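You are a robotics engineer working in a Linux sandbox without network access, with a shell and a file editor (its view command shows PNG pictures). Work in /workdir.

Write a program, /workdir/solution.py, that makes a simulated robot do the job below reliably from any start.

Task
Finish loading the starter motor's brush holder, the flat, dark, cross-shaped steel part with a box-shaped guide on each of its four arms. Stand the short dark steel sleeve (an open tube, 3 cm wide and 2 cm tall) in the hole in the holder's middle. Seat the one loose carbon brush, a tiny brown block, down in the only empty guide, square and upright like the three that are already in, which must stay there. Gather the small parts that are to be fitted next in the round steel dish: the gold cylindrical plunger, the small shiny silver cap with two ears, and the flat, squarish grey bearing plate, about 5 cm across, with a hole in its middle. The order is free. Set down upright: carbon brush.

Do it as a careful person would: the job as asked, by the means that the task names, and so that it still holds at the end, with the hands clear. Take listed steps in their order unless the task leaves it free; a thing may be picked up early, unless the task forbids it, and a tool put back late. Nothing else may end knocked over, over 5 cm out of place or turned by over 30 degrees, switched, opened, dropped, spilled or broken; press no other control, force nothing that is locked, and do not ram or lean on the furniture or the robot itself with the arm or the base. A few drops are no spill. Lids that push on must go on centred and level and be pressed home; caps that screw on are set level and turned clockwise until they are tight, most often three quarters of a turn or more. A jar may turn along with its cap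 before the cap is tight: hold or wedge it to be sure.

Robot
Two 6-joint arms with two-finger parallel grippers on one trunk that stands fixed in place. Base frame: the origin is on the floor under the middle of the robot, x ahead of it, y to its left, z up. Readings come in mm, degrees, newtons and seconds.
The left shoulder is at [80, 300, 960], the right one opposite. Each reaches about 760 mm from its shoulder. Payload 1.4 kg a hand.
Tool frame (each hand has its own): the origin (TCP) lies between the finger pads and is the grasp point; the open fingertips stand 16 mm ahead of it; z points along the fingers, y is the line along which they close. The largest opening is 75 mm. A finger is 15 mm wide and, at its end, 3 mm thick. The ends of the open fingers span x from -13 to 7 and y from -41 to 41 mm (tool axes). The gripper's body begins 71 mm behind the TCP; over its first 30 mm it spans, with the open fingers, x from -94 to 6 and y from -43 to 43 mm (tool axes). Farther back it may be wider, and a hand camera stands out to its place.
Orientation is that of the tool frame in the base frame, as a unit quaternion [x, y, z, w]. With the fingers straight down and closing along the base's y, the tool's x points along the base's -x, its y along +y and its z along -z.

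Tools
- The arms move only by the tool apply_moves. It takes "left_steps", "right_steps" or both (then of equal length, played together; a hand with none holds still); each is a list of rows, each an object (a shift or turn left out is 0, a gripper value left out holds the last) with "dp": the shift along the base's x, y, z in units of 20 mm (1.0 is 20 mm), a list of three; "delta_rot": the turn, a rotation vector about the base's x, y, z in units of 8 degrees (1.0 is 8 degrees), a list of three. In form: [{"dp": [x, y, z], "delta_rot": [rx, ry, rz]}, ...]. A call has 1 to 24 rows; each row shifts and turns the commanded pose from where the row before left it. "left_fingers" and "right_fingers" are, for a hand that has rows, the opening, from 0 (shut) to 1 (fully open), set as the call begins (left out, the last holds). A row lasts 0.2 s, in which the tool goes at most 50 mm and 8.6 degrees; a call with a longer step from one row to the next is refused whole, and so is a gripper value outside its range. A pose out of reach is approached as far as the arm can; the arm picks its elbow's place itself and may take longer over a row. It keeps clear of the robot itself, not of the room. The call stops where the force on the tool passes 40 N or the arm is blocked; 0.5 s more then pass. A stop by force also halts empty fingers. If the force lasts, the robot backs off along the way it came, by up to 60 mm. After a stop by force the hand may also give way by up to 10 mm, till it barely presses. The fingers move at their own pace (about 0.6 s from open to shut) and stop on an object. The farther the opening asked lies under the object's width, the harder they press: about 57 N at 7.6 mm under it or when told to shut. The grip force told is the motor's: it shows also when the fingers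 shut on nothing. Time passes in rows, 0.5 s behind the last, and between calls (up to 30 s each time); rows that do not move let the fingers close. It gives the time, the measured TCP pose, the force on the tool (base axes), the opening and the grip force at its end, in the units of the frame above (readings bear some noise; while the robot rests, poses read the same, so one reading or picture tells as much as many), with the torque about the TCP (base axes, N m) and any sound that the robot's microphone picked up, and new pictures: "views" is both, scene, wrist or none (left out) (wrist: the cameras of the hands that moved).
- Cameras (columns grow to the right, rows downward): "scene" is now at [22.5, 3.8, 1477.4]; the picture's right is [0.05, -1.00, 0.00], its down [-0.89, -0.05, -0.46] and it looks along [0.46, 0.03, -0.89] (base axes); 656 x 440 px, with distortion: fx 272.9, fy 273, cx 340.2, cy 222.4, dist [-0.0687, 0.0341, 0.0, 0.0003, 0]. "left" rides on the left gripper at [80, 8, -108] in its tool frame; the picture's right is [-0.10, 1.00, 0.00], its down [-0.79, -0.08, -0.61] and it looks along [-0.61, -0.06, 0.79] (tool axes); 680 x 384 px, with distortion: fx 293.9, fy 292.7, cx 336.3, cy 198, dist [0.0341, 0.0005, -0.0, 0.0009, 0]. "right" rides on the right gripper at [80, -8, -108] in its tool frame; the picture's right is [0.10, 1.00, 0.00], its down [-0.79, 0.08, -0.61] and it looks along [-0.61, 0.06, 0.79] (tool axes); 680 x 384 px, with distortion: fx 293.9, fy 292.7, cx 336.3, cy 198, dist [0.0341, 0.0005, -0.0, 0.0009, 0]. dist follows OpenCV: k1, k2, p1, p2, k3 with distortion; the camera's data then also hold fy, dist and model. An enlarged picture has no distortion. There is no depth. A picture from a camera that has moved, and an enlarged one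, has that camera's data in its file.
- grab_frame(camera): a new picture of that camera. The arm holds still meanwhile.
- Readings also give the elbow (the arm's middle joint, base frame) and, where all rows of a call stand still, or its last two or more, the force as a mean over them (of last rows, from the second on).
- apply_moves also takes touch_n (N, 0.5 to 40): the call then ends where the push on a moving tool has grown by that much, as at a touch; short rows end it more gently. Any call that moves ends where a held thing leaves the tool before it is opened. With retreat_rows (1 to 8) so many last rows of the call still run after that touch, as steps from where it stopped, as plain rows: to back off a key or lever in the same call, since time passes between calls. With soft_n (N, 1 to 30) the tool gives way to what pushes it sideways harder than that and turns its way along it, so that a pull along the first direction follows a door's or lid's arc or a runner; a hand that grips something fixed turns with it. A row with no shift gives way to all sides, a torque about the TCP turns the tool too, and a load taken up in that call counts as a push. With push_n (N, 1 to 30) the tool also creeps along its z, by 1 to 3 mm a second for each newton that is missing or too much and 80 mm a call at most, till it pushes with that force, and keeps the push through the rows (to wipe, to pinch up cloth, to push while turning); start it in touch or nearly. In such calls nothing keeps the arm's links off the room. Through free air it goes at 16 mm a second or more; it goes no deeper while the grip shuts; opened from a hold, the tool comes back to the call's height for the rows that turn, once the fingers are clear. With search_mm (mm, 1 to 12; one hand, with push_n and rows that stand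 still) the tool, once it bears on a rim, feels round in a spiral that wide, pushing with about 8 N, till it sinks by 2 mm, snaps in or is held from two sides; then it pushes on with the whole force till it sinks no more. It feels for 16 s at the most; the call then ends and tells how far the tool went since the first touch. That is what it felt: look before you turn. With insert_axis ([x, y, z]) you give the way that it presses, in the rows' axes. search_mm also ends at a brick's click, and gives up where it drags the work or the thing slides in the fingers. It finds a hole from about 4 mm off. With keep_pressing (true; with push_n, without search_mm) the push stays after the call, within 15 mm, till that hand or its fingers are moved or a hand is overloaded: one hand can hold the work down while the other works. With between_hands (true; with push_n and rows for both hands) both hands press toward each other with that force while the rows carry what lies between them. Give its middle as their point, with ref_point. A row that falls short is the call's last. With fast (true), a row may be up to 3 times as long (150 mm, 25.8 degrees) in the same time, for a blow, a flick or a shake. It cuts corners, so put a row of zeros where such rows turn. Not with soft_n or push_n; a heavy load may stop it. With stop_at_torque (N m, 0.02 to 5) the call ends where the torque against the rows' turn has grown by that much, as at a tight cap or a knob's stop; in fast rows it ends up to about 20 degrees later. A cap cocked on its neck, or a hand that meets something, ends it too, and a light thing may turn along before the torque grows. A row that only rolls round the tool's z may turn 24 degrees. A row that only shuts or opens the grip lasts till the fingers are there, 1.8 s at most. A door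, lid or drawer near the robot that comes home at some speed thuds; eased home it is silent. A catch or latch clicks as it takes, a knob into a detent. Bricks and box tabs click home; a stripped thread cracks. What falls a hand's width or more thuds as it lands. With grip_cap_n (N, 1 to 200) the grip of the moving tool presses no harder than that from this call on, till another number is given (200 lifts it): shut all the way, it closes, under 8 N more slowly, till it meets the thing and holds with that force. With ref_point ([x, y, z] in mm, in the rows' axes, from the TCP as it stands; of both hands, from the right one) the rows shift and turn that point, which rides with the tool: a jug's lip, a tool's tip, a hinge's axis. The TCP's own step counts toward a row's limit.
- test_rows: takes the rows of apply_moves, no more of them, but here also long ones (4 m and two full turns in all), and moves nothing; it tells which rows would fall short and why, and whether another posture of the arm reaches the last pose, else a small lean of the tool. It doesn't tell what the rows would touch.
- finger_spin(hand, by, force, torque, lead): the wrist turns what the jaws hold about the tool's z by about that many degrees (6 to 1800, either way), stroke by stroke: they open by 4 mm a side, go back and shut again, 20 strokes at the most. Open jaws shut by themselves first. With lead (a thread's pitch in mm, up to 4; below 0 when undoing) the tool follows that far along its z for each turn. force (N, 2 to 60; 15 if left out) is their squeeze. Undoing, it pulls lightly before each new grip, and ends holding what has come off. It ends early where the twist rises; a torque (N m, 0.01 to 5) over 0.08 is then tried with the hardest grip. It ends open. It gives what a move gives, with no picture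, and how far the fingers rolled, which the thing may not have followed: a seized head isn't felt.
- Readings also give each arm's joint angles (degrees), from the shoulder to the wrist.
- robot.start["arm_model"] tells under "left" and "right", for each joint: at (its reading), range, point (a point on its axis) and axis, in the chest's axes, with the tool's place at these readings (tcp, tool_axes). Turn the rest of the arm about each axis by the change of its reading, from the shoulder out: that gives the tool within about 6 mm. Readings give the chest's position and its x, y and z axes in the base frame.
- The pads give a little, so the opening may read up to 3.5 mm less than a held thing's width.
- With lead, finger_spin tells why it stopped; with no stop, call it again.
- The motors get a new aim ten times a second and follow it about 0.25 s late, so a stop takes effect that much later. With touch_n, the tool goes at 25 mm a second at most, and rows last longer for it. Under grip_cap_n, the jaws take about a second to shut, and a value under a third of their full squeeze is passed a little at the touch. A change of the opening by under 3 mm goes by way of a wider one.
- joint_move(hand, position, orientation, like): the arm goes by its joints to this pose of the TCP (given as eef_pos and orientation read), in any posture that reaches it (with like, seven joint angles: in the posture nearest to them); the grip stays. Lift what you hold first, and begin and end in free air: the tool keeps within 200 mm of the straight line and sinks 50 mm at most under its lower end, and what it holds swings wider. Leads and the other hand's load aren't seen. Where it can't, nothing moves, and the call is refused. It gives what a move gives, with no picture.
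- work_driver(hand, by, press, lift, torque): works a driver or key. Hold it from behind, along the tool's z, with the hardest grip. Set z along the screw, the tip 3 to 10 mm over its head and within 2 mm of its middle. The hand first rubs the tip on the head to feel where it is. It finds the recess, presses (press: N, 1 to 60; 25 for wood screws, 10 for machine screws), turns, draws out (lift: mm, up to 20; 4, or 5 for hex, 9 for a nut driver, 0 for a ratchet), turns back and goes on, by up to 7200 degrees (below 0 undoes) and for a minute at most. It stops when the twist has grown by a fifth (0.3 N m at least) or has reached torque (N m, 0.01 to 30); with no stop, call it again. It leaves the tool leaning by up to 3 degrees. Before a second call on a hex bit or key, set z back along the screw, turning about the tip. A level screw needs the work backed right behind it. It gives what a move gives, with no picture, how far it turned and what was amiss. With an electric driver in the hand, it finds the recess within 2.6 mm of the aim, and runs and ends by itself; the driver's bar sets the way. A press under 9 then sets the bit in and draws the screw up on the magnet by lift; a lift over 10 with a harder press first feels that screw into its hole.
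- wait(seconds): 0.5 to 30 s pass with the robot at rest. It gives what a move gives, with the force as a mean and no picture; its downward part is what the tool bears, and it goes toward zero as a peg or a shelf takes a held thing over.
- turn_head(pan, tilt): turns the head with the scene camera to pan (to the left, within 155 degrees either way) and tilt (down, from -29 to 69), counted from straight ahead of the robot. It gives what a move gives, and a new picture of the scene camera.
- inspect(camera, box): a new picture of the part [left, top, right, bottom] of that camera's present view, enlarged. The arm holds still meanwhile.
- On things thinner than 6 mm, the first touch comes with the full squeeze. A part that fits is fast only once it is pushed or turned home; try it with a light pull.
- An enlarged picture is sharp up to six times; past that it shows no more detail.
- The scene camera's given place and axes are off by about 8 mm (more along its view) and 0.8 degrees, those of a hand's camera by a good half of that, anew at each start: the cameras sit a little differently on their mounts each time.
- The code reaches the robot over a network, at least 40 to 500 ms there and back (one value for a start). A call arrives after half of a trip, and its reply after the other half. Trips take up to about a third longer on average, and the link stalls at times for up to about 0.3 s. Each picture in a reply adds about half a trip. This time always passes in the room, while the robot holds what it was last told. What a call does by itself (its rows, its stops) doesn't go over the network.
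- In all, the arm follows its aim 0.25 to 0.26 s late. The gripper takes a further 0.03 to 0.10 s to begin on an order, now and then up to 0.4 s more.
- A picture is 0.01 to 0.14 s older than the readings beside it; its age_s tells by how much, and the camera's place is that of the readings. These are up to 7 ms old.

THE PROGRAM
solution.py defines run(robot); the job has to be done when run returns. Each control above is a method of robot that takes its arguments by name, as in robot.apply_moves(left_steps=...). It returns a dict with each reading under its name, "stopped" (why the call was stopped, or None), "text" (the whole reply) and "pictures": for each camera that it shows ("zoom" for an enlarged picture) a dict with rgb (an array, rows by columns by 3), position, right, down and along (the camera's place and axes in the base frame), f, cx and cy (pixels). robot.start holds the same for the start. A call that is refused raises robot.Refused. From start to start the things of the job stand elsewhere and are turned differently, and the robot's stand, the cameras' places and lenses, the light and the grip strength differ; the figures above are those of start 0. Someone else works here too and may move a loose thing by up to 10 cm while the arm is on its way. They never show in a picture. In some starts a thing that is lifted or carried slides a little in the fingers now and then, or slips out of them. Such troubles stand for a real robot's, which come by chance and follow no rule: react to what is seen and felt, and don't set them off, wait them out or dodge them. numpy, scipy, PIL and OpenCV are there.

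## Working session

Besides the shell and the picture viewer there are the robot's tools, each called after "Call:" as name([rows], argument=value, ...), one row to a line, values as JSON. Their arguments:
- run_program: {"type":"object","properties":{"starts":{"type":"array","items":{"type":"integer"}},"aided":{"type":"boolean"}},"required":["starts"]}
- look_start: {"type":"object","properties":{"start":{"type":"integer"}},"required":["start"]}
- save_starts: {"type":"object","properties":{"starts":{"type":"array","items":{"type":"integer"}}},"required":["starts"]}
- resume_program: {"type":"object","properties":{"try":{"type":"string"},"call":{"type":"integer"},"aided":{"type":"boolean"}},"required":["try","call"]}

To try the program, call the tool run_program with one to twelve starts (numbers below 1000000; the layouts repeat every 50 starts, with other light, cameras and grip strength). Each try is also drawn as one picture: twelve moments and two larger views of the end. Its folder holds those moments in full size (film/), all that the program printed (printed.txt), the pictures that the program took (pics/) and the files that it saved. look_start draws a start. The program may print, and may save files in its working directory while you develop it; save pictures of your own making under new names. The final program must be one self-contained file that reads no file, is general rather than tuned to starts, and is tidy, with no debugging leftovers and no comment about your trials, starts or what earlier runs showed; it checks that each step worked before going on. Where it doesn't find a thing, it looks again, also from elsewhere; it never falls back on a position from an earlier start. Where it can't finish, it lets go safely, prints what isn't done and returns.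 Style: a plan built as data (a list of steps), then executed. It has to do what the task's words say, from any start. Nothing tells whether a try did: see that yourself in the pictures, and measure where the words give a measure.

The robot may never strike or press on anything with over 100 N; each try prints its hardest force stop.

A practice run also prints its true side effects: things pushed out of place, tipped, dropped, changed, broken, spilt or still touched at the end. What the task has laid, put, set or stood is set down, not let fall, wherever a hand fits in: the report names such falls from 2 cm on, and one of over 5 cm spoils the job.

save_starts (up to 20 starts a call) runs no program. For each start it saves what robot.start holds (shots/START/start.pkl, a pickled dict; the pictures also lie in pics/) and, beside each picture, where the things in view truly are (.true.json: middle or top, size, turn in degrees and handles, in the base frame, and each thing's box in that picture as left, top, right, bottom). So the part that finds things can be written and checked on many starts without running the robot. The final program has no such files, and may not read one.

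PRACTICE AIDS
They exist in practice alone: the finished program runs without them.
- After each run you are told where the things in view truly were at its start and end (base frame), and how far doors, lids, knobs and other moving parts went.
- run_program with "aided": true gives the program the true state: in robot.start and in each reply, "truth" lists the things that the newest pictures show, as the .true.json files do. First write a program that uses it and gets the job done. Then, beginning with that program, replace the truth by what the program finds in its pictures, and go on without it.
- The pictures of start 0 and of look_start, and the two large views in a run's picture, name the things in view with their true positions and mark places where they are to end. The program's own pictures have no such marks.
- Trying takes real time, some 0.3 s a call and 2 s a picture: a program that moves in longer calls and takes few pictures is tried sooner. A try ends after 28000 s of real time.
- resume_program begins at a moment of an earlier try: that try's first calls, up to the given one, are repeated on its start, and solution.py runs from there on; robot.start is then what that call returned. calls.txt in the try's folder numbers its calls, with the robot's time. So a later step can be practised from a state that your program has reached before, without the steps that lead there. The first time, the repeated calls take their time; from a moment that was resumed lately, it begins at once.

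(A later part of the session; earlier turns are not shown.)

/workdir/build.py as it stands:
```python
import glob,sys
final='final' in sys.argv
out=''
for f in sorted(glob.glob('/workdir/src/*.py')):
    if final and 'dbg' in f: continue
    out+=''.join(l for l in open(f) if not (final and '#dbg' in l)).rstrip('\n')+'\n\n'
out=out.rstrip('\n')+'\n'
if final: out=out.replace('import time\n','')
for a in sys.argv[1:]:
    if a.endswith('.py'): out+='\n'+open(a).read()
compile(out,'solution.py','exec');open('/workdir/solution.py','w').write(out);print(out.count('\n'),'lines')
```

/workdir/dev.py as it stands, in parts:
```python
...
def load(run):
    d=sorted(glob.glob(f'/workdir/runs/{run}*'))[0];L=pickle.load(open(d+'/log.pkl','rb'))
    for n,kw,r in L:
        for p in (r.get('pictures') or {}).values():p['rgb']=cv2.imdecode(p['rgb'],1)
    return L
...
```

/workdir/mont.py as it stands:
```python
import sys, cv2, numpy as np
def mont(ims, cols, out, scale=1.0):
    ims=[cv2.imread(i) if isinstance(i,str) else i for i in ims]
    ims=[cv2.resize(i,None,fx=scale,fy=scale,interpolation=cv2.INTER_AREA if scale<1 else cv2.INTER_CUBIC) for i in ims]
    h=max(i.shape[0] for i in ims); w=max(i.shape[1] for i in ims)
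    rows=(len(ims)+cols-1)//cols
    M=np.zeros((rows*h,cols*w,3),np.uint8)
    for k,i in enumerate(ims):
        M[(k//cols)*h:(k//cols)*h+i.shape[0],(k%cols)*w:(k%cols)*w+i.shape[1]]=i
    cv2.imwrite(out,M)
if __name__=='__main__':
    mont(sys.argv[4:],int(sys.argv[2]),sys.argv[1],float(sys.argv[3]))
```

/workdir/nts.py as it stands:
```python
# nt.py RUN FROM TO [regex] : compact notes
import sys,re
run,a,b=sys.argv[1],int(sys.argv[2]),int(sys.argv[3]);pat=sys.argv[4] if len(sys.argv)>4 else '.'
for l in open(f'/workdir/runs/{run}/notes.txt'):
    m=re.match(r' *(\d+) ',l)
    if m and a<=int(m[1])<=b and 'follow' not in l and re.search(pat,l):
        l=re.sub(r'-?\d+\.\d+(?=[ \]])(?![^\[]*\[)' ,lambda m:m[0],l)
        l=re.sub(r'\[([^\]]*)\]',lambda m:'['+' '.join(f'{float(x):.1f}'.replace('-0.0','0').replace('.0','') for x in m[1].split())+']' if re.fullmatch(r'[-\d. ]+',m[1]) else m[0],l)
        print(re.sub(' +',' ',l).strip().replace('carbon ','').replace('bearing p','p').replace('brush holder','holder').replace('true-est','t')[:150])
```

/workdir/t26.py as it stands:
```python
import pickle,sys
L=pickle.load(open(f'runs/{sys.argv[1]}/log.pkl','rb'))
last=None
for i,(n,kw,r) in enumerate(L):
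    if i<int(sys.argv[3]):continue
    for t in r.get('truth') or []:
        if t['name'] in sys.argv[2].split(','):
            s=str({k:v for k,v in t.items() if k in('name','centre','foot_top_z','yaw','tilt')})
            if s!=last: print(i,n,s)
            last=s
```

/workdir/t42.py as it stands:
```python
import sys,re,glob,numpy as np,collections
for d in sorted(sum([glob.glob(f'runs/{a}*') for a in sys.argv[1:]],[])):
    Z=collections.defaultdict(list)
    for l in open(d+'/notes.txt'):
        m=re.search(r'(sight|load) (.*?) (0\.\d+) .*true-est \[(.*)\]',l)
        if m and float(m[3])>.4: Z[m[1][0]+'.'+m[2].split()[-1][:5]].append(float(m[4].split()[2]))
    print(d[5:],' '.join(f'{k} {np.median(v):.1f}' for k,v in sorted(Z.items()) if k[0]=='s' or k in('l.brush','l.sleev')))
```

```bash
cd /workdir; python build.py; grep -n "SETBACK\|route" runs/023_start64/notes.txt | cut -c1-120; python nts.py 023_start64 85 150 | grep -v "spot\|bearings" | head -50
```

```text
1955 lines
12: 12 route bearing plate 0.4 left lean 20 closing 92 dish [-24.00 -16.00  13.00] -60
42: 43 route cap 0.96 right lean 37 closing 92 dish [ 28.00 -16.00  13.00] 60
72: 76 route plunger 0.85 left lean 30 closing 140 dish [  0.00  32.00  13.00] 0
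97:102 route carbon brush 0.91 right lean 0 closing 140 brush holder [ 26.00   0.00   3.00] 180
111:116 SETBACK seat the carbon brush in the empty guide the carbon brush is not properly between the fingers
122:128 route carbon brush 0.33 right lean -30 closing -13 brush holder [ 26.00   0.00   3.00] 180
164:166 SETBACK seat the carbon brush in the empty guide the carbon brush is not where it should be
185:189 route sleeve 0.5 right lean -35 closing -120 brush holder [ 0.00  0.00  0.00] 75
85 sight plunger 0.43 363 [-0.2 -0.2 0.2 0 0 0.1] | t [-1.4 -3.8 -0.7 0.4]
87 settle miss [1 0.9 -0.9 0 0.1 0]
89 width 18.0 18.8
91 load plunger 0.53 292 [-0.2 0 0.1 0 0.4 0] 18.0 | t [-1.2 -3.4 -0.7 0.4]
94 load plunger 0.49 296 [3.3 0.1 -0.7 0.1 0.7 0] 18.0 | t [1.4 -7.6 -1.5 -0.1]
96 sight dish 0.71 528 [-2.6 2.7 -0.5 0.1 0 0] | t [-2.5 -6.2 -0.1 -62.2]
98 settle miss [2.4 -0.5 2.4 -0.2 -0.7 0.1]
102 sight plunger 0.55 333 [4.4 -1.3 0 -0.1 -0.1 -0.2] | t [-2.8 -5.5 1 -0.1]
102 test plunger [7.5 33.6 12.9 0 -0.1 -0.1]
102 route brush 0.91 right lean 0 closing 140 holder [26 0 3] 180
108 sight brush 0.65 91 [0.5 -2.6 0.2 0 0.1 0.3] | t [-3 -2.5 -0.2 0.2]
111 sight brush 0.67 91 [0 -0.2 0.1 0 0 0.1] | t [-2.9 -2.3 -0.3 0.1]
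113 settle miss [1.4 0.8 2.5 0 -0.6 0.2]
114 settle miss [-1.9 0.1 0.7 0 0.2 0]
116 width 2.9 11.5
116 SETBACK seat the brush in the empty guide the brush is not properly between the fingers
128 strays
128 route brush 0.33 right lean -30 closing -13 holder [26 0 3] 180
133 sight brush 0.76 65 [1.1 -1.1 -0.1 -0.1 0 -1.5] | t [-3.7 -4.2 0.1 -0.6]
136 sight brush 0.73 65 [0.1 0.3 -0.1 0 -0.1 -0.8] | t [-3.8 -4.5 0.2 0.2]
138 settle miss [-2.2 2.4 0.1 -0.1 0.1 -0.1]
139 settle miss [0.4 -1.6 1.1 0 -0.1 -0.1]
140 settle miss [-0.8 -0.2 -0.1 0 0 0.1]
142 width 10.3 11.5
144 load brush 0.88 27 [0.6 0 0.4 0 0.2 0] 10.3 | t [-4 -4.3 0.5 -0.7]
146 load brush 0.88 27 [0.6 0 0.4 0 0.1 0] 10.3 | t [-2.7 -5.3 -0.1 -1]
148 sight holder 0.78 653 [0.7 -0.3 -0.3 0 0 -0.1] | t [-3.2 -4.5 0.3 0.1]
```

```bash
cd /workdir && for s in 77 66 64 61; do echo == $s; grep -c "off seat" runs/023_start$s/notes.txt; python nts.py 023_start$s 0 999 "test (sleeve|carbon)|route (sleeve|carbon)|sight sleeve" | uniq -f1 | tail -9; done; python t42.py 023
```

```text
== 77
16
150 route brush 0.92 right lean -35 closing -2 holder [26 0 3] 0
192 test brush [23.3 -1.4 4.2 -0.1 -0.2 -0.5]
192 route sleeve 2.06 right lean -35 closing -120 holder [0 0 0] 75
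197 sight sleeve 0.79 272 [-0.5 -0.1 0.2 0 0 0] | t [3.6 -9.7 -0.2 128]
200 sight sleeve 0.78 256 [-0.1 0.1 -0.1 0 0 0] | t [3.7 -9.8 -0.1 128]
249 sight sleeve 0.83 272 [0 0.1 0.2 0.2 0.1 0] | t [4.3 -10.3 -0.4 127]
249 test sleeve [-0.3 0.7 0.3 0.2 0.2 75.1]
259 test brush [23.3 -1.4 4.2 -0.1 -0.2 -0.5]
259 test sleeve [-0.3 0.7 0.3 0.2 0.2 75.1]
== 66
7
102 route brush 1.54 right lean 20 closing 150 holder [26 0 3] 0
136 test brush [25.6 0.6 3.9 0.6 -0.5 0.1]
136 route sleeve 0.4 right lean -30 closing -120 holder [0 0 0] 75
140 sight sleeve 0.47 252 [-0.1 -0.9 0.2 0 0 0] | t [-7.2 4.4 -0.1 -106]
143 sight sleeve 0.65 252 [0 0.6 0.2 0.1 0.1 0] | t [-7.3 3.8 -0.3 -106]
174 sight sleeve 0.8 252 [-0.2 -0.5 0 0 0 0] | t [-8.5 2.5 0 -100.3]
174 test sleeve [-0.2 0.9 0.4 0.1 0.1 74.8]
184 test brush [25.6 0.6 3.9 0.6 -0.5 0.1]
184 test sleeve [-0.2 0.9 0.4 0.1 0.1 74.8]
== 64
17
128 route brush 0.33 right lean -30 closing -13 holder [26 0 3] 180
189 test brush [28 1.7 2.7 -0.1 0.9 -179.4]
189 route sleeve 0.5 right lean -35 closing -120 holder [0 0 0] 75
194 sight sleeve 0.6 263 [0 -0.5 0 0 0.1 0] | t [-2.6 -4.1 0 7]
197 sight sleeve 0.61 252 [0.2 0.1 0.1 0 0 0] | t [-2.9 -4.1 -0.1 7]
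255 sight sleeve 0.76 252 [-0.2 -0.6 0.5 0.1 0.2 0] | t [-2.6 -4.7 -0.5 7.1]
255 test sleeve [-0.8 -0.2 0.5 -0.1 0.3 75]
265 test brush [28 1.7 2.7 -0.1 0.9 -179.4]
265 test sleeve [-0.8 -0.2 0.5 -0.1 0.3 75]
== 61
9
106 route brush 0.41 right lean -35 closing -16 holder [26 0 3] 0
148 test brush [25.1 1.2 4.5 -0.4 -0.4 90.5]
148 route sleeve 0.39 right lean -30 closing -135 holder [0 0 0] 90
153 sight sleeve 0.66 252 [-0.2 0.1 0.5 0.1 0.1 0] | t [-1.2 -0.2 -0.5 -53]
156 sight sleeve 0.67 263 [0.3 -0.2 0.1 0 0 0] | t [-1.5 0 -0.7 -53]
192 sight sleeve 0.84 270 [-0.4 0.1 0.2 -0.2 0.1 0] | t [-0.9 -0.2 -0.4 -52.3]
192 test sleeve [0.1 0.9 0.4 0 0 90]
202 test brush [25.1 1.2 4.5 -0.4 -0.4 90.5]
202 test sleeve [0.1 0.9 0.4 0 0 90]
023_start52 l.brush -0.9 s.brush -0.1 s.cap 0.5 s.dish 0.1 s.holde 0.6 s.plate 0.3 s.plung -0.5 s.sleev -0.5
023_start53 l.brush -0.1 s.brush -0.1 s.cap -2.1 s.dish -0.7 s.holde 0.6 s.plate 0.6 s.plung -0.3 s.sleev -0.2
023_start61 l.brush 0.3 l.sleev -0.3 s.brush -0.0 s.cap -0.5 s.dish -0.5 s.holde 0.3 s.plate -0.1 s.plung -0.2 s.sleev -0.5
023_start64 l.brush 0.0 l.sleev -0.4 s.brush 0.1 s.cap -0.4 s.dish -0.7 s.holde 0.1 s.plate 0.3 s.plung -0.5 s.sleev -0.1
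023_start66 l.brush -0.5 l.sleev -0.1 s.brush 0.1 s.cap -0.2 s.dish -1.0 s.holde 0.5 s.plate 0.4 s.plung 0.2 s.sleev -0.1
023_start77 l.brush 0.4 l.sleev -0.1 s.brush -0.1 s.cap -0.4 s.dish -0.8 s.holde 0.3 s.plate 0.3 s.plung 0.0 s.sleev -0.2
```

```bash
cd /workdir && python t26.py 023_start64 "worn carbon brush" 100 | head -8; python nts.py 023_start64 150 189 | grep -v "spot\|bearings" | head -40; python mont.py v/a.jpg 2 0.7 runs/023_start64/o16[0-9]_*.jpg runs/023_start64/o18[0-9]_c*.jpg; ls runs/023_start64/o1[68][0-9]_*.jpg
```

```text
100 apply_moves {'name': 'worn carbon brush', 'centre': [492.0, -278.0, 807.0], 'yaw': 51.0, 'tilt': 0, 'foot_top_z': [800.0, 814.0]}
116 apply_moves {'name': 'worn carbon brush', 'centre': [494.0, -280.0, 808.0], 'yaw': 78.0, 'tilt': 5, 'foot_top_z': [800.0, 815.0]}
117 apply_moves {'name': 'worn carbon brush', 'centre': [494.0, -280.0, 808.0], 'yaw': 78.0, 'tilt': 5, 'foot_top_z': [800.0, 816.0]}
118 apply_moves {'name': 'worn carbon brush', 'centre': [494.0, -280.0, 807.0], 'yaw': 75.0, 'tilt': 0, 'foot_top_z': [800.0, 814.0]}
142 apply_moves {'name': 'worn carbon brush', 'centre': [495.0, -280.0, 807.0], 'yaw': 74.0, 'tilt': 2, 'foot_top_z': [800.0, 815.0]}
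143 apply_moves {'name': 'worn carbon brush', 'centre': [496.0, -280.0, 827.0], 'yaw': 74.0, 'tilt': 2, 'foot_top_z': [820.0, 834.0]}
145 apply_moves {'name': 'worn carbon brush', 'centre': [472.0, -178.0, 838.0], 'yaw': 89.0, 'tilt': 2, 'foot_top_z': [830.0, 845.0]}
149 apply_moves {'name': 'worn carbon brush', 'centre': [467.0, -175.0, 821.0], 'yaw': 89.0, 'tilt': 1, 'foot_top_z': [814.0, 828.0]}
151 load brush 0.9 27 [0.6 0 0.4 0 0.1 0] 10.3 | t [-4.1 -3.2 -0.2 -0.1]
153 sight holder 0.81 539 [0 0.1 -0.1 0 0 0] | t [-3.1 -4.6 0.3 0]
153 off seat [-2.1 -1.6 17.2 0 0.1 0.3]
155 load brush 0.89 27 [0.6 0 0.4 0 0.1 0] 10.3 | t [-2.7 -4.9 0 -1.1]
157 sight holder 0.81 551 [-0.1 0.1 0 0 0 0] | t [-3 -4.6 0.3 0]
157 off seat [-1.1 0.9 17 -0.1 0.2 0.1]
158 off seat [0.9 0.2 4 -0.1 -0.1 0.1]
159 load brush 0.86 27 [0.6 0 0.3 0 0.1 0] 10.3 | t [-3.2 -5.8 0.1 -1.1]
161 sight holder 0.79 568 [0 0 0 0 0 0] | t [-3 -4.6 0.3 0]
161 off seat [1.7 0.5 4.3 -0.1 0 0]
165 sight holder 0.81 582 [0.1 -0.1 0 -0.1 -0.1 0] | t [-3.1 -4.5 0.3 0]
166 sight brush 0.46 57 [-1.8 -0.1 -0.2 -0.2 -0.2 1] | t [-1.9 -4.8 0.1 -1.9]
166 SETBACK seat the brush in the empty guide the brush is not where it should be
177 strays [418 291.5 800]
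182 search brush [418 291.5 800] 0 0.07 [396 283.2 805.4] LIE1 | t [75 -461.2 -2.4 98.2]
182 search brush [418 291.5 800] 24 0.07 [397.4 283.8 807.9] LIE4 | t [73.6 -461.8 -4.9 17.7]
188 search brush [474.6 -173.1 803] 0 0.76 [473.6 -173.1 803.1] | t [-2.6 -4.9 -0.1 -0.9]
188 search brush [474.6 -173.1 803] 24 0.56 [473.5 -176.6 805.2] | t [-2.5 -1.4 -2.2 0.8]
189 sight brush 0.89 52 [0.6 -0.1 -0.4 0 -0.4 0.6] | t [-3.1 -4.8 0.2 -1.6]
189 test brush [28 1.7 2.7 -0.1 0.9 -179.4]
189 route sleeve 0.5 right lean -35 closing -120 holder [0 0 0] 75
runs/023_start64/o161_brush_holder.jpg
runs/023_start64/o165_brush_holder.jpg
runs/023_start64/o166_carbon_brush.jpg
runs/023_start64/o182_search_0_carbon_brush.jpg
runs/023_start64/o182_search_24_carbon_brush.jpg
runs/023_start64/o188_search_0_carbon_brush.jpg
runs/023_start64/o188_search_24_carbon_brush.jpg
runs/023_start64/o189_carbon_brush.jpg
```

View /workdir/v/a.jpg

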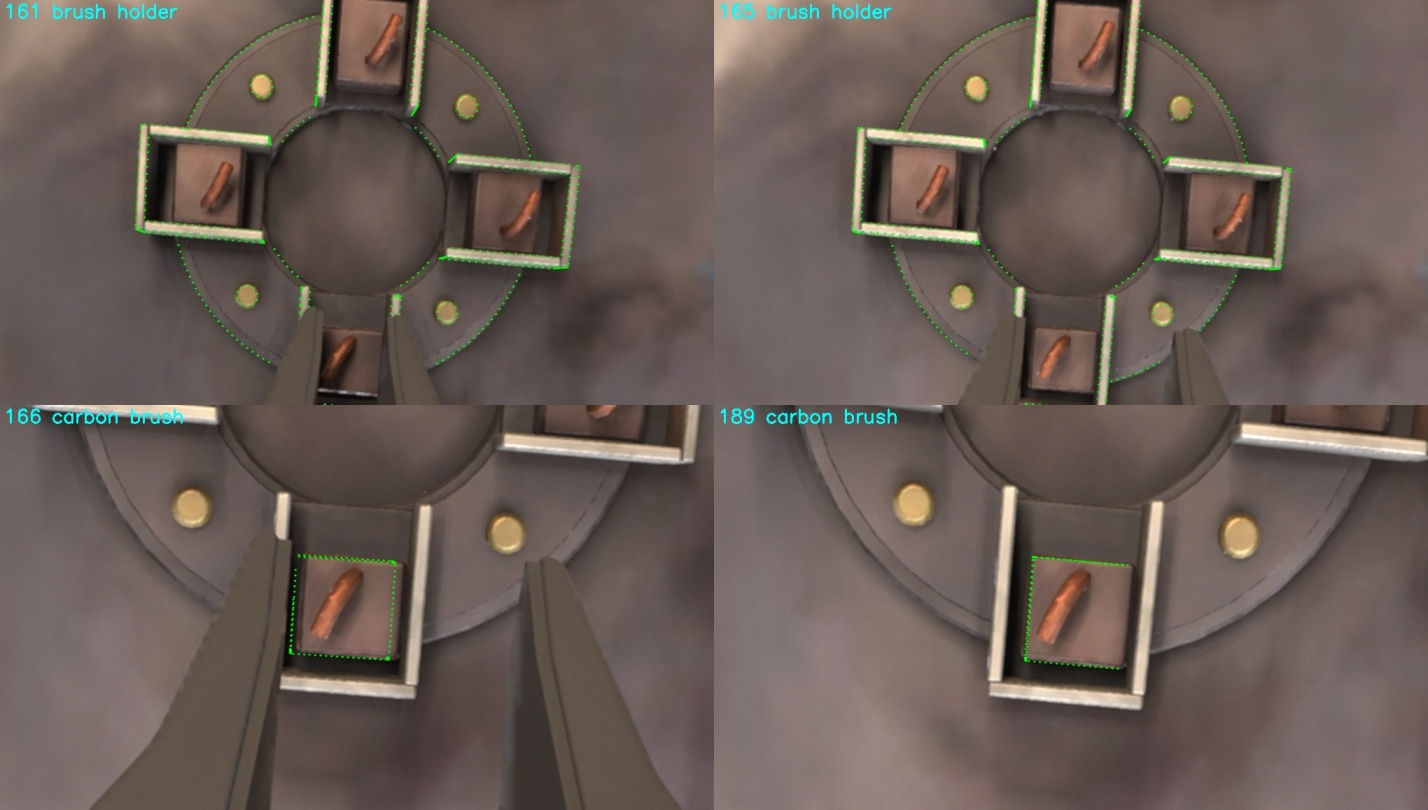

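Call:
run_program(starts=[52,53,55,56,58,59,60,62,68,69], aided=true)

```text
start 52: the program ran to its end; ended at 450 s after 192 calls; force stops 0; side effects: none; picture: runs/024_start52/film.png
truly, at the start (base frame, mm): keeper sleeve middle [399.0, 19.0, 809.0], turned 72.0 degrees; bore of the brush holder top [520.0, -50.0, 800.0], turned -90.0 degrees; worn carbon brush middle [389.0, -127.0, 807.0], turned 125.0 degrees; right brush guide top [520.0, -76.0, 803.0], turned -90.0 degrees; solenoid plunger middle [398.0, 290.0, 809.0], turned -149.0 degrees; dish top [570.0, 150.0, 814.0], turned -90.0 degrees; shaft cap middle [559.0, 27.0, 807.0], turned -137.0 degrees; bearing plate middle [452.0, 400.0, 804.0], turned 44.0 degrees; steel parts dish middle [570.0, 150.0, 821.0], turned -90.0 degrees; carbon brush middle [495.0, -50.0, 810.0], turned -90.0 degrees; brush holder middle [520.0, -50.0, 806.0], turned -90.0 degrees; carbon brush middle [546.0, -50.0, 810.0], turned -90.0 degrees; carbon brush middle [520.0, -24.0, 810.0], turned -90.0 degrees; scrap of emery cloth middle [712.0, -115.0, 806.0], its own corners [[696.0, -72.0, 805.0], [692.0, -157.0, 807.0], [729.0, -158.0, 806.0], [732.0, -74.0, 807.0]], 94% lying open
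truly, at the end (base frame, mm): keeper sleeve middle [520.0, -51.0, 809.0], turned 58.0 degrees; bore of the brush holder top [520.0, -51.0, 800.0], turned -90.0 degrees; worn carbon brush middle [521.0, -77.0, 810.0], turned -91.0 degrees; right brush guide top [520.0, -76.0, 803.0], turned -90.0 degrees; solenoid plunger middle [578.0, 181.0, 823.0], turned 163.0 degrees; dish top [570.0, 150.0, 814.0], turned -90.0 degrees; shaft cap middle [594.0, 127.0, 821.0], turned -126.0 degrees; bearing plate middle [544.0, 141.0, 818.0], turned 22.0 degrees; steel parts dish middle [570.0, 150.0, 821.0], turned -90.0 degrees
truly, parts that move: tester switch turns from -18 (shut) to 18 (open) degrees: -17.9 at the start, -17.9 to -17.9 on the way, -17.9 at the end; centre plate turns from 0 (shut) to 360 (open) degrees: 0 at the start, 0 to 0 on the way, 0 at the end; spring coil slides from 0 (shut) to 5 (open) mm: 0 at the start, 0 to 0 on the way, 0 at the end
seat the carbon brush in the empty guide: the carbon brush is not where it should be
All steps are done.
192 calls 192 pics 101 wall 408 cpu 69

start 53: the program ran to its end; ended at 566 s after 253 calls; force stops 0; side effects: none; picture: runs/024_start53/film.png
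truly, at the start (base frame, mm): keeper sleeve middle [433.0, -94.0, 809.0], turned 46.0 degrees; bore of the brush holder top [520.0, -150.0, 800.0], turned -90.0 degrees; worn carbon brush middle [457.0, -279.0, 807.0], turned 31.0 degrees; right brush guide top [520.0, -176.0, 803.0], turned -90.0 degrees; solenoid plunger middle [374.0, 137.0, 809.0], turned 106.0 degrees; dish top [570.0, 50.0, 814.0], turned -90.0 degrees; shaft cap middle [636.0, -119.0, 807.0], turned 14.0 degrees; bearing plate middle [499.0, 214.0, 804.0], turned 50.0 degrees; steel parts dish middle [570.0, 50.0, 821.0], turned -90.0 degrees
truly, at the end (base frame, mm): keeper sleeve middle [524.0, -148.0, 809.0], turned 45.0 degrees; bore of the brush holder top [523.0, -149.0, 800.0], turned -90.0 degrees; worn carbon brush middle [523.0, -174.0, 810.0], turned -90.0 degrees; right brush guide top [523.0, -174.0, 803.0], turned -90.0 degrees; solenoid plunger middle [591.0, 76.0, 823.0], turned -27.0 degrees; dish top [570.0, 50.0, 814.0], turned -90.0 degrees; shaft cap middle [587.0, 22.0, 821.0], turned 44.0 degrees; bearing plate middle [542.0, 45.0, 818.0], turned 12.0 degrees; steel parts dish middle [570.0, 50.0, 821.0], turned -90.0 degrees; carbon brush middle [498.0, -149.0, 810.0], turned -90.0 degrees
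truly, parts that move: tester switch turns from -18 (shut) to 18 (open) degrees: -17.9 at the start, -17.9 to -17.9 on the way, -17.9 at the end; spring coil slides from 0 (shut) to 5 (open) mm: 0 at the start, 0 to 0 on the way, 0 at the end; centre plate turns from 0 (shut) to 360 (open) degrees: 0 at the start, 0 to 0 on the way, 0 at the end; shift fork turns from 0 (shut) to 22 (open) degrees: -0 at the start, -0 to -0 on the way, -0 at the end
seat the carbon brush in the empty guide: the carbon brush is not properly between the fingers
All steps are done.
253 calls 253 pics 128 wall 494 cpu 98

start 55: the program ran to its end; ended at 1278 s after 642 calls; force stops 0; side effects: none; picture: runs/024_start55/film.png
truly, at the start (base frame, mm): keeper sleeve middle [330.0, -40.0, 809.0], turned -110.0 degrees; bore of the brush holder top [470.0, -150.0, 800.0], turned -90.0 degrees; worn carbon brush middle [355.0, -339.0, 807.0], turned -4.0 degrees; right brush guide top [470.0, -176.0, 803.0], turned -90.0 degrees; solenoid plunger middle [355.0, 127.0, 809.0], turned -97.0 degrees; dish top [514.0, 2.0, 814.0], turned -180.0 degrees; shaft cap middle [549.0, -155.0, 807.0], turned -136.0 degrees; bearing plate middle [401.0, 248.0, 804.0], turned 175.0 degrees; steel parts dish middle [514.0, 2.0, 821.0], turned -180.0 degrees; carbon brush middle [445.0, -150.0, 810.0], turned -90.0 degrees; carbon brush middle [470.0, -124.0, 810.0], turned -90.0 degrees; brush holder middle [470.0, -150.0, 806.0], turned -90.0 degrees; carbon brush middle [496.0, -150.0, 810.0], turned -90.0 degrees; tester switch middle [668.0, 482.0, 824.0], turned to -17.9 degrees (shut -18.0, open 18.0); spotted rag middle [754.0, 140.0, 807.0], its own corners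 [[652.0, 250.0, 801.0], [653.0, 43.0, 801.0], [852.0, 52.0, 801.0], [861.0, 228.0, 801.0]], 74% lying open; taped carton middle [705.0, 13.0, 818.0], turned -89.0 degrees
truly, at the end (base frame, mm): keeper sleeve middle [469.0, -150.0, 809.0], turned -173.0 degrees; bore of the brush holder top [470.0, -150.0, 800.0], turned -90.0 degrees; worn carbon brush middle [471.0, -174.0, 810.0], turned -90.0 degrees; right brush guide top [470.0, -176.0, 803.0], turned -90.0 degrees; solenoid plunger middle [498.0, 32.0, 823.0], turned -146.0 degrees; dish top [514.0, 2.0, 814.0], turned -180.0 degrees; shaft cap middle [546.0, 3.0, 821.0], turned -95.0 degrees; bearing plate middle [503.0, -24.0, 818.0], turned 94.0 degrees; steel parts dish middle [514.0, 2.0, 821.0], turned -180.0 degrees; carbon brush middle [444.0, -150.0, 810.0], turned -90.0 degrees; brush holder middle [470.0, -150.0, 806.0], turned -90.0 degrees; tester switch middle [668.0, 482.0, 824.0], turned to -17.9 degrees (shut -18.0, open 18.0); carbon brush middle [496.0, -150.0, 810.0], turned -90.0 degrees
truly, parts that move: tester switch turns from -18 (shut) to 18 (open) degrees: -17.9 at the start, -17.9 to -17.9 on the way, -17.9 at the end; centre plate turns from 0 (shut) to 360 (open) degrees: 0 at the start, 0 to 0 on the way, 0 at the end; spring coil slides from 0 (shut) to 5 (open) mm: 0 at the start, 0 to 0 on the way, 0 at the end
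lay the cap in the dish: the cap is not where it should be
lay the cap in the dish: the cap is not where it should be
lay the cap in the dish: the cap is not where it should be
lay the cap in the dish: the cap is not where it should be
lay the cap in the dish: the cap is not where it should be
lay the cap in the dish: the cap is not where it should be
lay the cap in the dish: the cap is not where it should be
seat the carbon brush in the empty guide: the carbon brush is not properly between the fingers
seat the carbon brush in the empty guide: the carbon brush is not properly between the fingers
seat the carbon brush in the empty guide: the carbon brush is not properly between the fingers
seat the carbon brush in the empty guide: the carbon brush is not properly between the fingers
seat the carbon brush in the empty guide: the carbon brush is not properly between the fingers
seat the carbon brush in the empty guide: the carbon brush is not properly between the fingers
seat the carbon brush in the empty guide: the carbon brush is not properly between the fingers
stand the sleeve in the holder's middle: the sleeve is not where it should be
stand the sleeve in the holder's middle: the sleeve is not properly between the fingers
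stand the sleeve in the holder's middle: the sleeve is not properly between the fingers
stand the sleeve in the holder's middle: the sleeve is not properly between the fingers
stand the sleeve in the holder's middle: the sleeve is not properly between the fingers
stand the sleeve in the holder's middle: the sleeve is not properly between the fingers
seat the carbon brush in the empty guide: the carbon brush is not where it should be
All steps are done.
642 calls 642 pics 338 wall 906 cpu 237

start 56: the program ran to its end; ended at 553 s after 243 calls; force stops 0; side effects: none; picture: runs/024_start56/film.png
truly, at the start (base frame, mm): keeper sleeve middle [538.0, 75.0, 809.0], turned -4.0 degrees; bore of the brush holder top [520.0, -100.0, 800.0], turned -90.0 degrees; worn carbon brush middle [365.0, -259.0, 807.0], turned 4.0 degrees; right brush guide top [520.0, -126.0, 803.0], turned -90.0 degrees; solenoid plunger middle [457.0, 91.0, 809.0], turned -98.0 degrees; dish top [594.0, 193.0, 814.0], turned -91.0 degrees; shaft cap middle [599.0, -45.0, 807.0], turned 28.0 degrees; bearing plate middle [495.0, 351.0, 804.0], turned 36.0 degrees; steel parts dish middle [594.0, 193.0, 821.0], turned -91.0 degrees; carbon brush middle [495.0, -100.0, 810.0], turned -90.0 degrees; brush holder middle [520.0, -100.0, 806.0], turned -90.0 degrees; carbon brush middle [546.0, -100.0, 810.0], turned -90.0 degrees; carbon brush middle [520.0, -74.0, 810.0], turned -90.0 degrees; scrap of emery cloth middle [712.0, -165.0, 806.0], its own corners [[696.0, -122.0, 805.0], [692.0, -207.0, 807.0], [729.0, -208.0, 806.0], [732.0, -124.0, 807.0]], 94% lying open; starter armature middle [791.0, -60.0, 834.0], turned -131.0 degrees
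truly, at the end (base frame, mm): keeper sleeve middle [534.0, -114.0, 809.0], turned -33.0 degrees; bore of the brush holder top [533.0, -113.0, 800.0], turned -88.0 degrees; worn carbon brush middle [533.0, -138.0, 810.0], turned -87.0 degrees; right brush guide top [534.0, -139.0, 803.0], turned -88.0 degrees; solenoid plunger middle [602.0, 225.0, 823.0], turned -30.0 degrees; dish top [594.0, 193.0, 814.0], turned -91.0 degrees; shaft cap middle [619.0, 172.0, 821.0], turned 81.0 degrees; bearing plate middle [567.0, 181.0, 818.0], turned 29.0 degrees; steel parts dish middle [594.0, 193.0, 821.0], turned -91.0 degrees
truly, parts that move: tester switch turns from -18 (shut) to 18 (open) degrees: -17.9 at the start, -17.9 to -17.9 on the way, -17.9 at the end; centre plate turns from 0 (shut) to 360 (open) degrees: 0 at the start, 0 to 0 on the way, 0 at the end; drive pinion slides from 0 (shut) to 15 (open) mm: -0 at the start, -0 to -0 on the way, -0 at the end; shift fork turns from 0 (shut) to 22 (open) degrees: -0 at the start, -0 to -0 on the way, -0 at the end; spring coil slides from 0 (shut) to 5 (open) mm: 0 at the start, 0 to 0 on the way, 0 at the end
seat the carbon brush in the empty guide: the carbon brush is not where it should be
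All steps are done.
243 calls 243 pics 133 wall 511 cpu 104

start 58: the program ran to its end; ended at 631 s after 278 calls; force stops 0; side effects: none; picture: runs/024_start58/film.png
truly, at the start (base frame, mm): keeper sleeve middle [512.0, 149.0, 809.0], turned -175.0 degrees; bore of the brush holder top [570.0, -100.0, 800.0], turned -90.0 degrees; worn carbon brush middle [501.0, -315.0, 807.0], turned 3.0 degrees; right brush guide top [570.0, -126.0, 803.0], turned -90.0 degrees; solenoid plunger middle [452.0, 247.0, 809.0], turned -149.0 degrees; dish top [620.0, 100.0, 814.0], turned -90.0 degrees; shaft cap middle [668.0, -73.0, 807.0], turned 21.0 degrees; bearing plate middle [492.0, 330.0, 804.0], turned -84.0 degrees; steel parts dish middle [620.0, 100.0, 821.0], turned -90.0 degrees; carbon brush middle [545.0, -100.0, 810.0], turned -90.0 degrees; brush holder middle [570.0, -100.0, 806.0], turned -90.0 degrees; carbon brush middle [570.0, -74.0, 810.0], turned -90.0 degrees; scrap of emery cloth middle [762.0, -165.0, 806.0], its own corners [[746.0, -122.0, 805.0], [742.0, -207.0, 807.0], [779.0, -208.0, 806.0], [782.0, -124.0, 807.0]], 94% lying open
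truly, at the end (base frame, mm): keeper sleeve middle [570.0, -99.0, 809.0], turned 137.0 degrees; bore of the brush holder top [570.0, -100.0, 800.0], turned -90.0 degrees; worn carbon brush middle [570.0, -125.0, 810.0], turned 90.0 degrees; right brush guide top [571.0, -125.0, 803.0], turned -90.0 degrees; solenoid plunger middle [633.0, 131.0, 823.0], turned 159.0 degrees; dish top [620.0, 100.0, 814.0], turned -90.0 degrees; shaft cap middle [644.0, 76.0, 821.0], turned 51.0 degrees; bearing plate middle [593.0, 94.0, 818.0], turned -1.0 degrees; steel parts dish middle [620.0, 100.0, 821.0], turned -90.0 degrees
truly, parts that move: tester switch turns from -18 (shut) to 18 (open) degrees: -17.9 at the start, -17.9 to -17.9 on the way, -17.9 at the end; centre plate turns from 0 (shut) to 360 (open) degrees: 0 at the start, 0 to 0 on the way, 0 at the end; spring coil slides from 0 (shut) to 5 (open) mm: 0 at the start, 0 to 0 on the way, 0 at the end; shift fork turns from 0 (shut) to 22 (open) degrees: -0 at the start, -0 to -0 on the way, -0 at the end; drive pinion slides from 0 (shut) to 15 (open) mm: -0 at the start, -0 to -0 on the way, -0 at the end
lay the bearing plate in the dish: stopped in row 4 (left hand): the held thing left the tool; the commanded pose is now the measured one
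All steps are done.
278 calls 278 pics 127 wall 486 cpu 85

start 59: the program ran to its end; ended at 686 s after 315 calls; force stops 0; side effects: none; picture: runs/024_start59/film.png
truly, at the start (base frame, mm): keeper sleeve middle [533.0, -67.0, 809.0], turned -50.0 degrees; bore of the brush holder top [520.0, -150.0, 800.0], turned -90.0 degrees; worn carbon brush middle [471.0, -374.0, 807.0], turned 65.0 degrees; right brush guide top [520.0, -176.0, 803.0], turned -90.0 degrees; solenoid plunger middle [375.0, 42.0, 809.0], turned 9.0 degrees; dish top [570.0, 50.0, 814.0], turned -90.0 degrees; shaft cap middle [593.0, -144.0, 807.0], turned 110.0 degrees; bearing plate middle [574.0, 166.0, 804.0], turned 180.0 degrees; steel parts dish middle [570.0, 50.0, 821.0], turned -90.0 degrees; carbon brush middle [495.0, -150.0, 810.0], turned -90.0 degrees; brush holder middle [520.0, -150.0, 806.0], turned -90.0 degrees; carbon brush middle [520.0, -125.0, 810.0], turned -90.0 degrees; carbon brush middle [546.0, -150.0, 810.0], turned -90.0 degrees
truly, at the end (base frame, mm): keeper sleeve middle [521.0, -150.0, 809.0], turned 175.0 degrees; bore of the brush holder top [521.0, -150.0, 800.0], turned -91.0 degrees; worn carbon brush middle [522.0, -176.0, 810.0], turned -90.0 degrees; right brush guide top [521.0, -175.0, 803.0], turned -91.0 degrees; solenoid plunger middle [587.0, 81.0, 823.0], turned -26.0 degrees; dish top [570.0, 50.0, 814.0], turned -90.0 degrees; shaft cap middle [595.0, 24.0, 821.0], turned 126.0 degrees; bearing plate middle [543.0, 45.0, 818.0], turned -86.0 degrees; steel parts dish middle [570.0, 50.0, 821.0], turned -90.0 degrees
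truly, parts that move: tester switch turns from -18 (shut) to 18 (open) degrees: -17.9 at the start, -17.9 to -17.9 on the way, -17.9 at the end; spring coil slides from 0 (shut) to 5 (open) mm: 0 at the start, 0 to 0 on the way, 0 at the end; centre plate turns from 0 (shut) to 360 (open) degrees: 0 at the start, 0 to 0 on the way, 0 at the end
seat the carbon brush in the empty guide: the carbon brush is not where it should be
seat the carbon brush in the empty guide: the carbon brush is not properly between the fingers
All steps are done.
315 calls 315 pics 164 wall 613 cpu 132

start 60: the program ran to its end; ended at 600 s after 231 calls; force stops 0; side effects: none; picture: runs/024_start60/film.png
truly, at the start (base frame, mm): keeper sleeve middle [318.0, 42.0, 809.0], turned -45.0 degrees; bore of the brush holder top [470.0, -150.0, 800.0], turned -90.0 degrees; worn carbon brush middle [516.0, -255.0, 807.0], turned 67.0 degrees; right brush guide top [470.0, -176.0, 803.0], turned -90.0 degrees; solenoid plunger middle [344.0, 124.0, 809.0], turned -67.0 degrees; dish top [504.0, 83.0, 814.0], turned 13.0 degrees; shaft cap middle [471.0, -58.0, 807.0], turned -178.0 degrees; bearing plate middle [463.0, 216.0, 804.0], turned -54.0 degrees; steel parts dish middle [504.0, 83.0, 821.0], turned 13.0 degrees; carbon brush middle [445.0, -150.0, 810.0], turned -90.0 degrees; carbon brush middle [470.0, -124.0, 810.0], turned -90.0 degrees; brush holder middle [470.0, -150.0, 806.0], turned -90.0 degrees; carbon brush middle [496.0, -150.0, 810.0], turned -90.0 degrees
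truly, at the end (base frame, mm): keeper sleeve middle [475.0, -149.0, 809.0], turned -60.0 degrees; bore of the brush holder top [474.0, -149.0, 800.0], turned -89.0 degrees; worn carbon brush middle [475.0, -174.0, 810.0], turned 90.0 degrees; right brush guide top [474.0, -174.0, 803.0], turned -89.0 degrees; solenoid plunger middle [519.0, 113.0, 823.0], turned -45.0 degrees; dish top [504.0, 83.0, 814.0], turned 13.0 degrees; shaft cap middle [524.0, 58.0, 821.0], turned 146.0 degrees; bearing plate middle [475.0, 78.0, 818.0], turned -65.0 degrees; steel parts dish middle [504.0, 83.0, 821.0], turned 13.0 degrees; carbon brush middle [448.0, -149.0, 810.0], turned -89.0 degrees
truly, parts that move: tester switch turns from -18 (shut) to 18 (open) degrees: -17.9 at the start, -17.9 to -17.9 on the way, -17.9 at the end; centre plate turns from 0 (shut) to 360 (open) degrees: 0 at the start, 0 to 0 on the way, 0 at the end; spring coil slides from 0 (shut) to 5 (open) mm: 0 at the start, 0 to 0 on the way, 0 at the end
lay the cap in the dish: the cap is not where it should be
All steps are done.
231 calls 231 pics 124 wall 502 cpu 93

start 62: the program ran to its end; ended at 364 s after 173 calls; force stops 0; side effects: none; picture: runs/024_start62/film.png
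truly, at the start (base frame, mm): keeper sleeve middle [344.0, 3.0, 809.0], turned -36.0 degrees; bore of the brush holder top [470.0, -100.0, 800.0], turned -90.0 degrees; worn carbon brush middle [392.0, -146.0, 807.0], turned -156.0 degrees; right brush guide top [470.0, -126.0, 803.0], turned -90.0 degrees; solenoid plunger middle [344.0, 191.0, 809.0], turned 50.0 degrees; dish top [507.0, 243.0, 814.0], turned -170.0 degrees; shaft cap middle [584.0, -92.0, 807.0], turned 85.0 degrees; bearing plate middle [374.0, 328.0, 804.0], turned 163.0 degrees; steel parts dish middle [507.0, 243.0, 821.0], turned -170.0 degrees; carbon brush middle [445.0, -100.0, 810.0], turned -90.0 degrees; brush holder middle [470.0, -100.0, 806.0], turned -90.0 degrees; carbon brush middle [496.0, -100.0, 810.0], turned -90.0 degrees; carbon brush middle [470.0, -74.0, 810.0], turned -90.0 degrees; scrap of emery cloth middle [662.0, -165.0, 806.0], its own corners [[646.0, -122.0, 805.0], [642.0, -207.0, 807.0], [679.0, -208.0, 806.0], [682.0, -124.0, 807.0]], 94% lying open; starter armature middle [741.0, -60.0, 834.0], turned -131.0 degrees; green screwdriver middle [755.0, -306.0, 814.0], turned -156.0 degrees
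truly, at the end (base frame, mm): keeper sleeve middle [471.0, -101.0, 809.0], turned -46.0 degrees; bore of the brush holder top [470.0, -100.0, 800.0], turned -90.0 degrees; worn carbon brush middle [471.0, -126.0, 810.0], turned -90.0 degrees; right brush guide top [470.0, -126.0, 803.0], turned -90.0 degrees; solenoid plunger middle [511.0, 274.0, 823.0], turned -7.0 degrees; dish top [507.0, 243.0, 814.0], turned -170.0 degrees; shaft cap middle [535.0, 225.0, 821.0], turned 82.0 degrees; bearing plate middle [478.0, 230.0, 818.0], turned 153.0 degrees; steel parts dish middle [507.0, 243.0, 821.0], turned -170.0 degrees; tester switch middle [668.0, 532.0, 824.0], turned to -17.9 degrees (shut -18.0, open 18.0)
truly, parts that move: tester switch turns from -18 (shut) to 18 (open) degrees: -17.9 at the start, -17.9 to -17.9 on the way, -17.9 at the end; centre plate turns from 0 (shut) to 360 (open) degrees: 0 at the start, 0 to 0 on the way, 0 at the end; spring coil slides from 0 (shut) to 5 (open) mm: 0 at the start, 0 to 0 on the way, 0 at the end
All steps are done.
173 calls 173 pics 91 wall 332 cpu 63

start 68: the program ran to its end; ended at 449 s after 194 calls; force stops 0; side effects: none; picture: runs/024_start68/film.png
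truly, at the start (base frame, mm): keeper sleeve middle [413.0, -26.0, 809.0], turned -71.0 degrees; bore of the brush holder top [520.0, -100.0, 800.0], turned -90.0 degrees; worn carbon brush middle [531.0, -265.0, 807.0], turned 68.0 degrees; right brush guide top [520.0, -126.0, 803.0], turned -90.0 degrees; solenoid plunger middle [455.0, 169.0, 809.0], turned -84.0 degrees; dish top [570.0, 100.0, 814.0], turned -90.0 degrees; shaft cap middle [623.0, -135.0, 807.0], turned 18.0 degrees; bearing plate middle [510.0, 353.0, 804.0], turned -17.0 degrees; steel parts dish middle [570.0, 100.0, 821.0], turned -90.0 degrees; carbon brush middle [495.0, -100.0, 810.0], turned -90.0 degrees; brush holder middle [520.0, -100.0, 806.0], turned -90.0 degrees; carbon brush middle [546.0, -100.0, 810.0], turned -90.0 degrees; carbon brush middle [520.0, -74.0, 810.0], turned -90.0 degrees; scrap of emery cloth middle [712.0, -165.0, 806.0], its own corners [[696.0, -122.0, 805.0], [692.0, -207.0, 807.0], [729.0, -208.0, 806.0], [732.0, -124.0, 807.0]], 94% lying open; starter armature middle [791.0, -60.0, 834.0], turned -131.0 degrees
truly, at the end (base frame, mm): keeper sleeve middle [520.0, -100.0, 809.0], turned -87.0 degrees; bore of the brush holder top [520.0, -100.0, 800.0], turned -90.0 degrees; worn carbon brush middle [519.0, -125.0, 810.0], turned 90.0 degrees; right brush guide top [520.0, -126.0, 803.0], turned -90.0 degrees; solenoid plunger middle [582.0, 129.0, 823.0], turned -22.0 degrees; dish top [570.0, 100.0, 814.0], turned -90.0 degrees; shaft cap middle [592.0, 76.0, 821.0], turned 69.0 degrees; bearing plate middle [543.0, 92.0, 818.0], turned -2.0 degrees; steel parts dish middle [570.0, 100.0, 821.0], turned -90.0 degrees
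truly, parts that move: tester switch turns from -18 (shut) to 18 (open) degrees: -17.9 at the start, -17.9 to -17.9 on the way, -17.9 at the end; spring coil slides from 0 (shut) to 5 (open) mm: 0 at the start, 0 to 0 on the way, 0 at the end; centre plate turns from 0 (shut) to 360 (open) degrees: 0 at the start, 0 to 0 on the way, 0 at the end
All steps are done.
194 calls 194 pics 97 wall 374 cpu 69

start 69: the program ran to its end; ended at 427 s after 197 calls; force stops 0; side effects: none; picture: runs/024_start69/film.png
truly, at the start (base frame, mm): keeper sleeve middle [358.0, 95.0, 809.0], turned 76.0 degrees; bore of the brush holder top [470.0, -50.0, 800.0], turned -90.0 degrees; worn carbon brush middle [323.0, -134.0, 807.0], turned 95.0 degrees; right brush guide top [470.0, -76.0, 803.0], turned -90.0 degrees; solenoid plunger middle [361.0, 198.0, 809.0], turned -82.0 degrees; dish top [520.0, 150.0, 814.0], turned -90.0 degrees; shaft cap middle [444.0, 26.0, 807.0], turned -100.0 degrees; bearing plate middle [504.0, 284.0, 804.0], turned -57.0 degrees; steel parts dish middle [520.0, 150.0, 821.0], turned -90.0 degrees; carbon brush middle [445.0, -50.0, 810.0], turned -90.0 degrees; brush holder middle [470.0, -50.0, 806.0], turned -90.0 degrees; carbon brush middle [496.0, -50.0, 810.0], turned -90.0 degrees; spring coil middle [670.0, -243.0, 809.0], slid to 0.0 (shut 0.0, open 5.0); carbon brush middle [470.0, -24.0, 810.0], turned -90.0 degrees; scrap of emery cloth middle [662.0, -115.0, 806.0], its own corners [[646.0, -72.0, 805.0], [642.0, -157.0, 807.0], [679.0, -158.0, 806.0], [682.0, -74.0, 807.0]], 94% lying open; green screwdriver middle [755.0, -256.0, 814.0], turned -156.0 degrees
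truly, at the end (base frame, mm): keeper sleeve middle [471.0, -49.0, 809.0], turned 45.0 degrees; bore of the brush holder top [470.0, -49.0, 800.0], turned -90.0 degrees; worn carbon brush middle [471.0, -74.0, 810.0], turned 89.0 degrees; right brush guide top [470.0, -75.0, 803.0], turned -90.0 degrees; solenoid plunger middle [532.0, 181.0, 823.0], turned -39.0 degrees; dish top [520.0, 150.0, 814.0], turned -90.0 degrees; shaft cap middle [542.0, 126.0, 821.0], turned -109.0 degrees; bearing plate middle [492.0, 143.0, 818.0], turned -39.0 degrees; steel parts dish middle [520.0, 150.0, 821.0], turned -90.0 degrees
truly, parts that move: spring coil slides from 0 (shut) to 5 (open) mm: 0 at the start, 0 to 0 on the way, 0 at the end; tester switch turns from -18 (shut) to 18 (open) degrees: -17.9 at the start, -17.9 to -17.9 on the way, -17.9 at the end; centre plate turns from 0 (shut) to 360 (open) degrees: 0 at the start, 0 to 0 on the way, 0 at the end
All steps are done.
197 calls 197 pics 106 wall 409 cpu 78
```

```bash
cd /workdir; cp -r src src_ctx8; python nts.py 024_start55 30 135 | grep -v "spot\|strays\|test" | head -60
```

```text
30 settle miss [0.2 -0.3 0.8 0 -0.4 -0.1]
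32 width 42.1 43
34 load plate 0.55 566 [0.7 -0.1 -0.2 0 0.1 -0.1] 42.1 | t [7.7 3.3 -0.1 0.3]
36 load plate 0.61 567 [0.4 -0.1 0.3 0 0 -0.1] 42.1 | t [4.8 5.1 -1.7 0.1]
37 bearings l FAILED
38 sight dish 0.48 452 [2.1 -4.2 0.4 0 -0.1 0] | t [6 7 -0.4 146.2]
40 settle miss [0.6 1.2 2 0.2 -0.6 -0.1]
43 bearings l FAILED
44 sight plate 0.67 598 [0.7 1.3 2 -0.9 0.1 0.2] | t [4 6 -1 -0.1]
44 route cap 0.8 right lean 30 closing 88 dish [28 -16 13] 20
51 fingertips right [2.5 1.1 18.3] 0.33
52 bearings r [3.7 -3.4 -14.7 0.9 -1.5 0.3] [130 197 5]
57 fingertips right [2.9 0.9 -0.1] 0.38
58 bearings r FAILED
61 bearings r FAILED
62 sight cap 0.0 284 [-14.7 8.2 0 0 0 -59.8] | t [63 56.5 0 -72.4]
62 SETBACK lay the cap in the dish the cap is not where it should be
73 route cap 1.34 right lean 46 closing 121 dish [28 -16 13] 20
77 bearings r FAILED
78 sight cap 0.22 201 [-8.8 -8.2 13.2 -89.7 156 0] LIE1 | t [17.1 11.5 -13.2 31.7]
78 SETBACK lay the cap in the dish the cap is not where it should be
90 route cap 1.62 right lean 49 closing 151 dish [28 -16 13] 20
94 bearings r FAILED
95 sight cap 0.2 203 [0.8 -14.9 12.9 -129.3 125.2 0] LIE1 | t [7.5 18.1 -12.9 -0.2]
95 SETBACK lay the cap in the dish the cap is not where it should be
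107 route cap 1.74 right lean 46 closing 121 dish [28 -16 13] 20
111 bearings r FAILED
112 sight cap 0.22 200 [-8.8 -9.7 13.2 -93.1 154.1 0] LIE1 | t [17.1 12.9 -13.2 29.3]
112 SETBACK lay the cap in the dish the cap is not where it should be
124 route cap 2.02 right lean 49 closing 151 dish [28 -16 13] 20
128 bearings r FAILED
129 sight cap 0.19 203 [0.8 -14.8 12.9 -128.7 125.8 0] LIE1 | t [7.5 18.1 -12.9 0.3]
129 SETBACK lay the cap in the dish the cap is not where it should be
```

```bash
cd /workdir && python nts.py 024_start55 0 30 "head|fingert|bearings"; python - <<'E'
from dev import *
L=load('024_start55')
ims=[cv2.imread(f) for f in sorted(glob.glob('runs/024_start55/o05?_fingers.jpg'))]
for n in (49,51,37,58):
    p=list(L[n][2]['pictures'].values())[0];ims.append(p['rgb'][...,::-1])
ims=[cv2.resize(i,(680,384)) for i in ims]
cv2.imwrite('v/a.jpg',np.vstack([np.hstack(ims[k:k+2]) for k in range(0,6,2)]))
print([(n,L[n][0],L[n][2].get('right_gripper_width')) for n in range(47,58)])
E
```

```text
13 head 0.7501540082859117 [0 0 -10.1 0 0.7 0]
18 fingertips left [0.3 0.2 -1.5] 0.64
19 bearings l [-6.4 -2.4 2.4 1.7 2.6 0.7] [169 232 2]
21 bearings l [-0.7 1.1 -0.6 0.6 0.3 -0.1] [46 82 2]
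24 bearings l [-1.4 -2 0.6 0.1 0.1 -0.1] [134 183 6]
27 bearings l [0.4 0.4 -0.1 0 0.1 0.2] [127 188 2]
[(47, 'apply_moves', 74.9), (48, 'apply_moves', 27.1), (49, 'inspect', None), (50, 'apply_moves', 74.8), (51, 'inspect', None), (52, 'grab_frame', None), (53, 'apply_moves', 74.8), (54, 'apply_moves', 23.5), (55, 'inspect', None), (56, 'apply_moves', 75.0), (57, 'inspect', None)]
```

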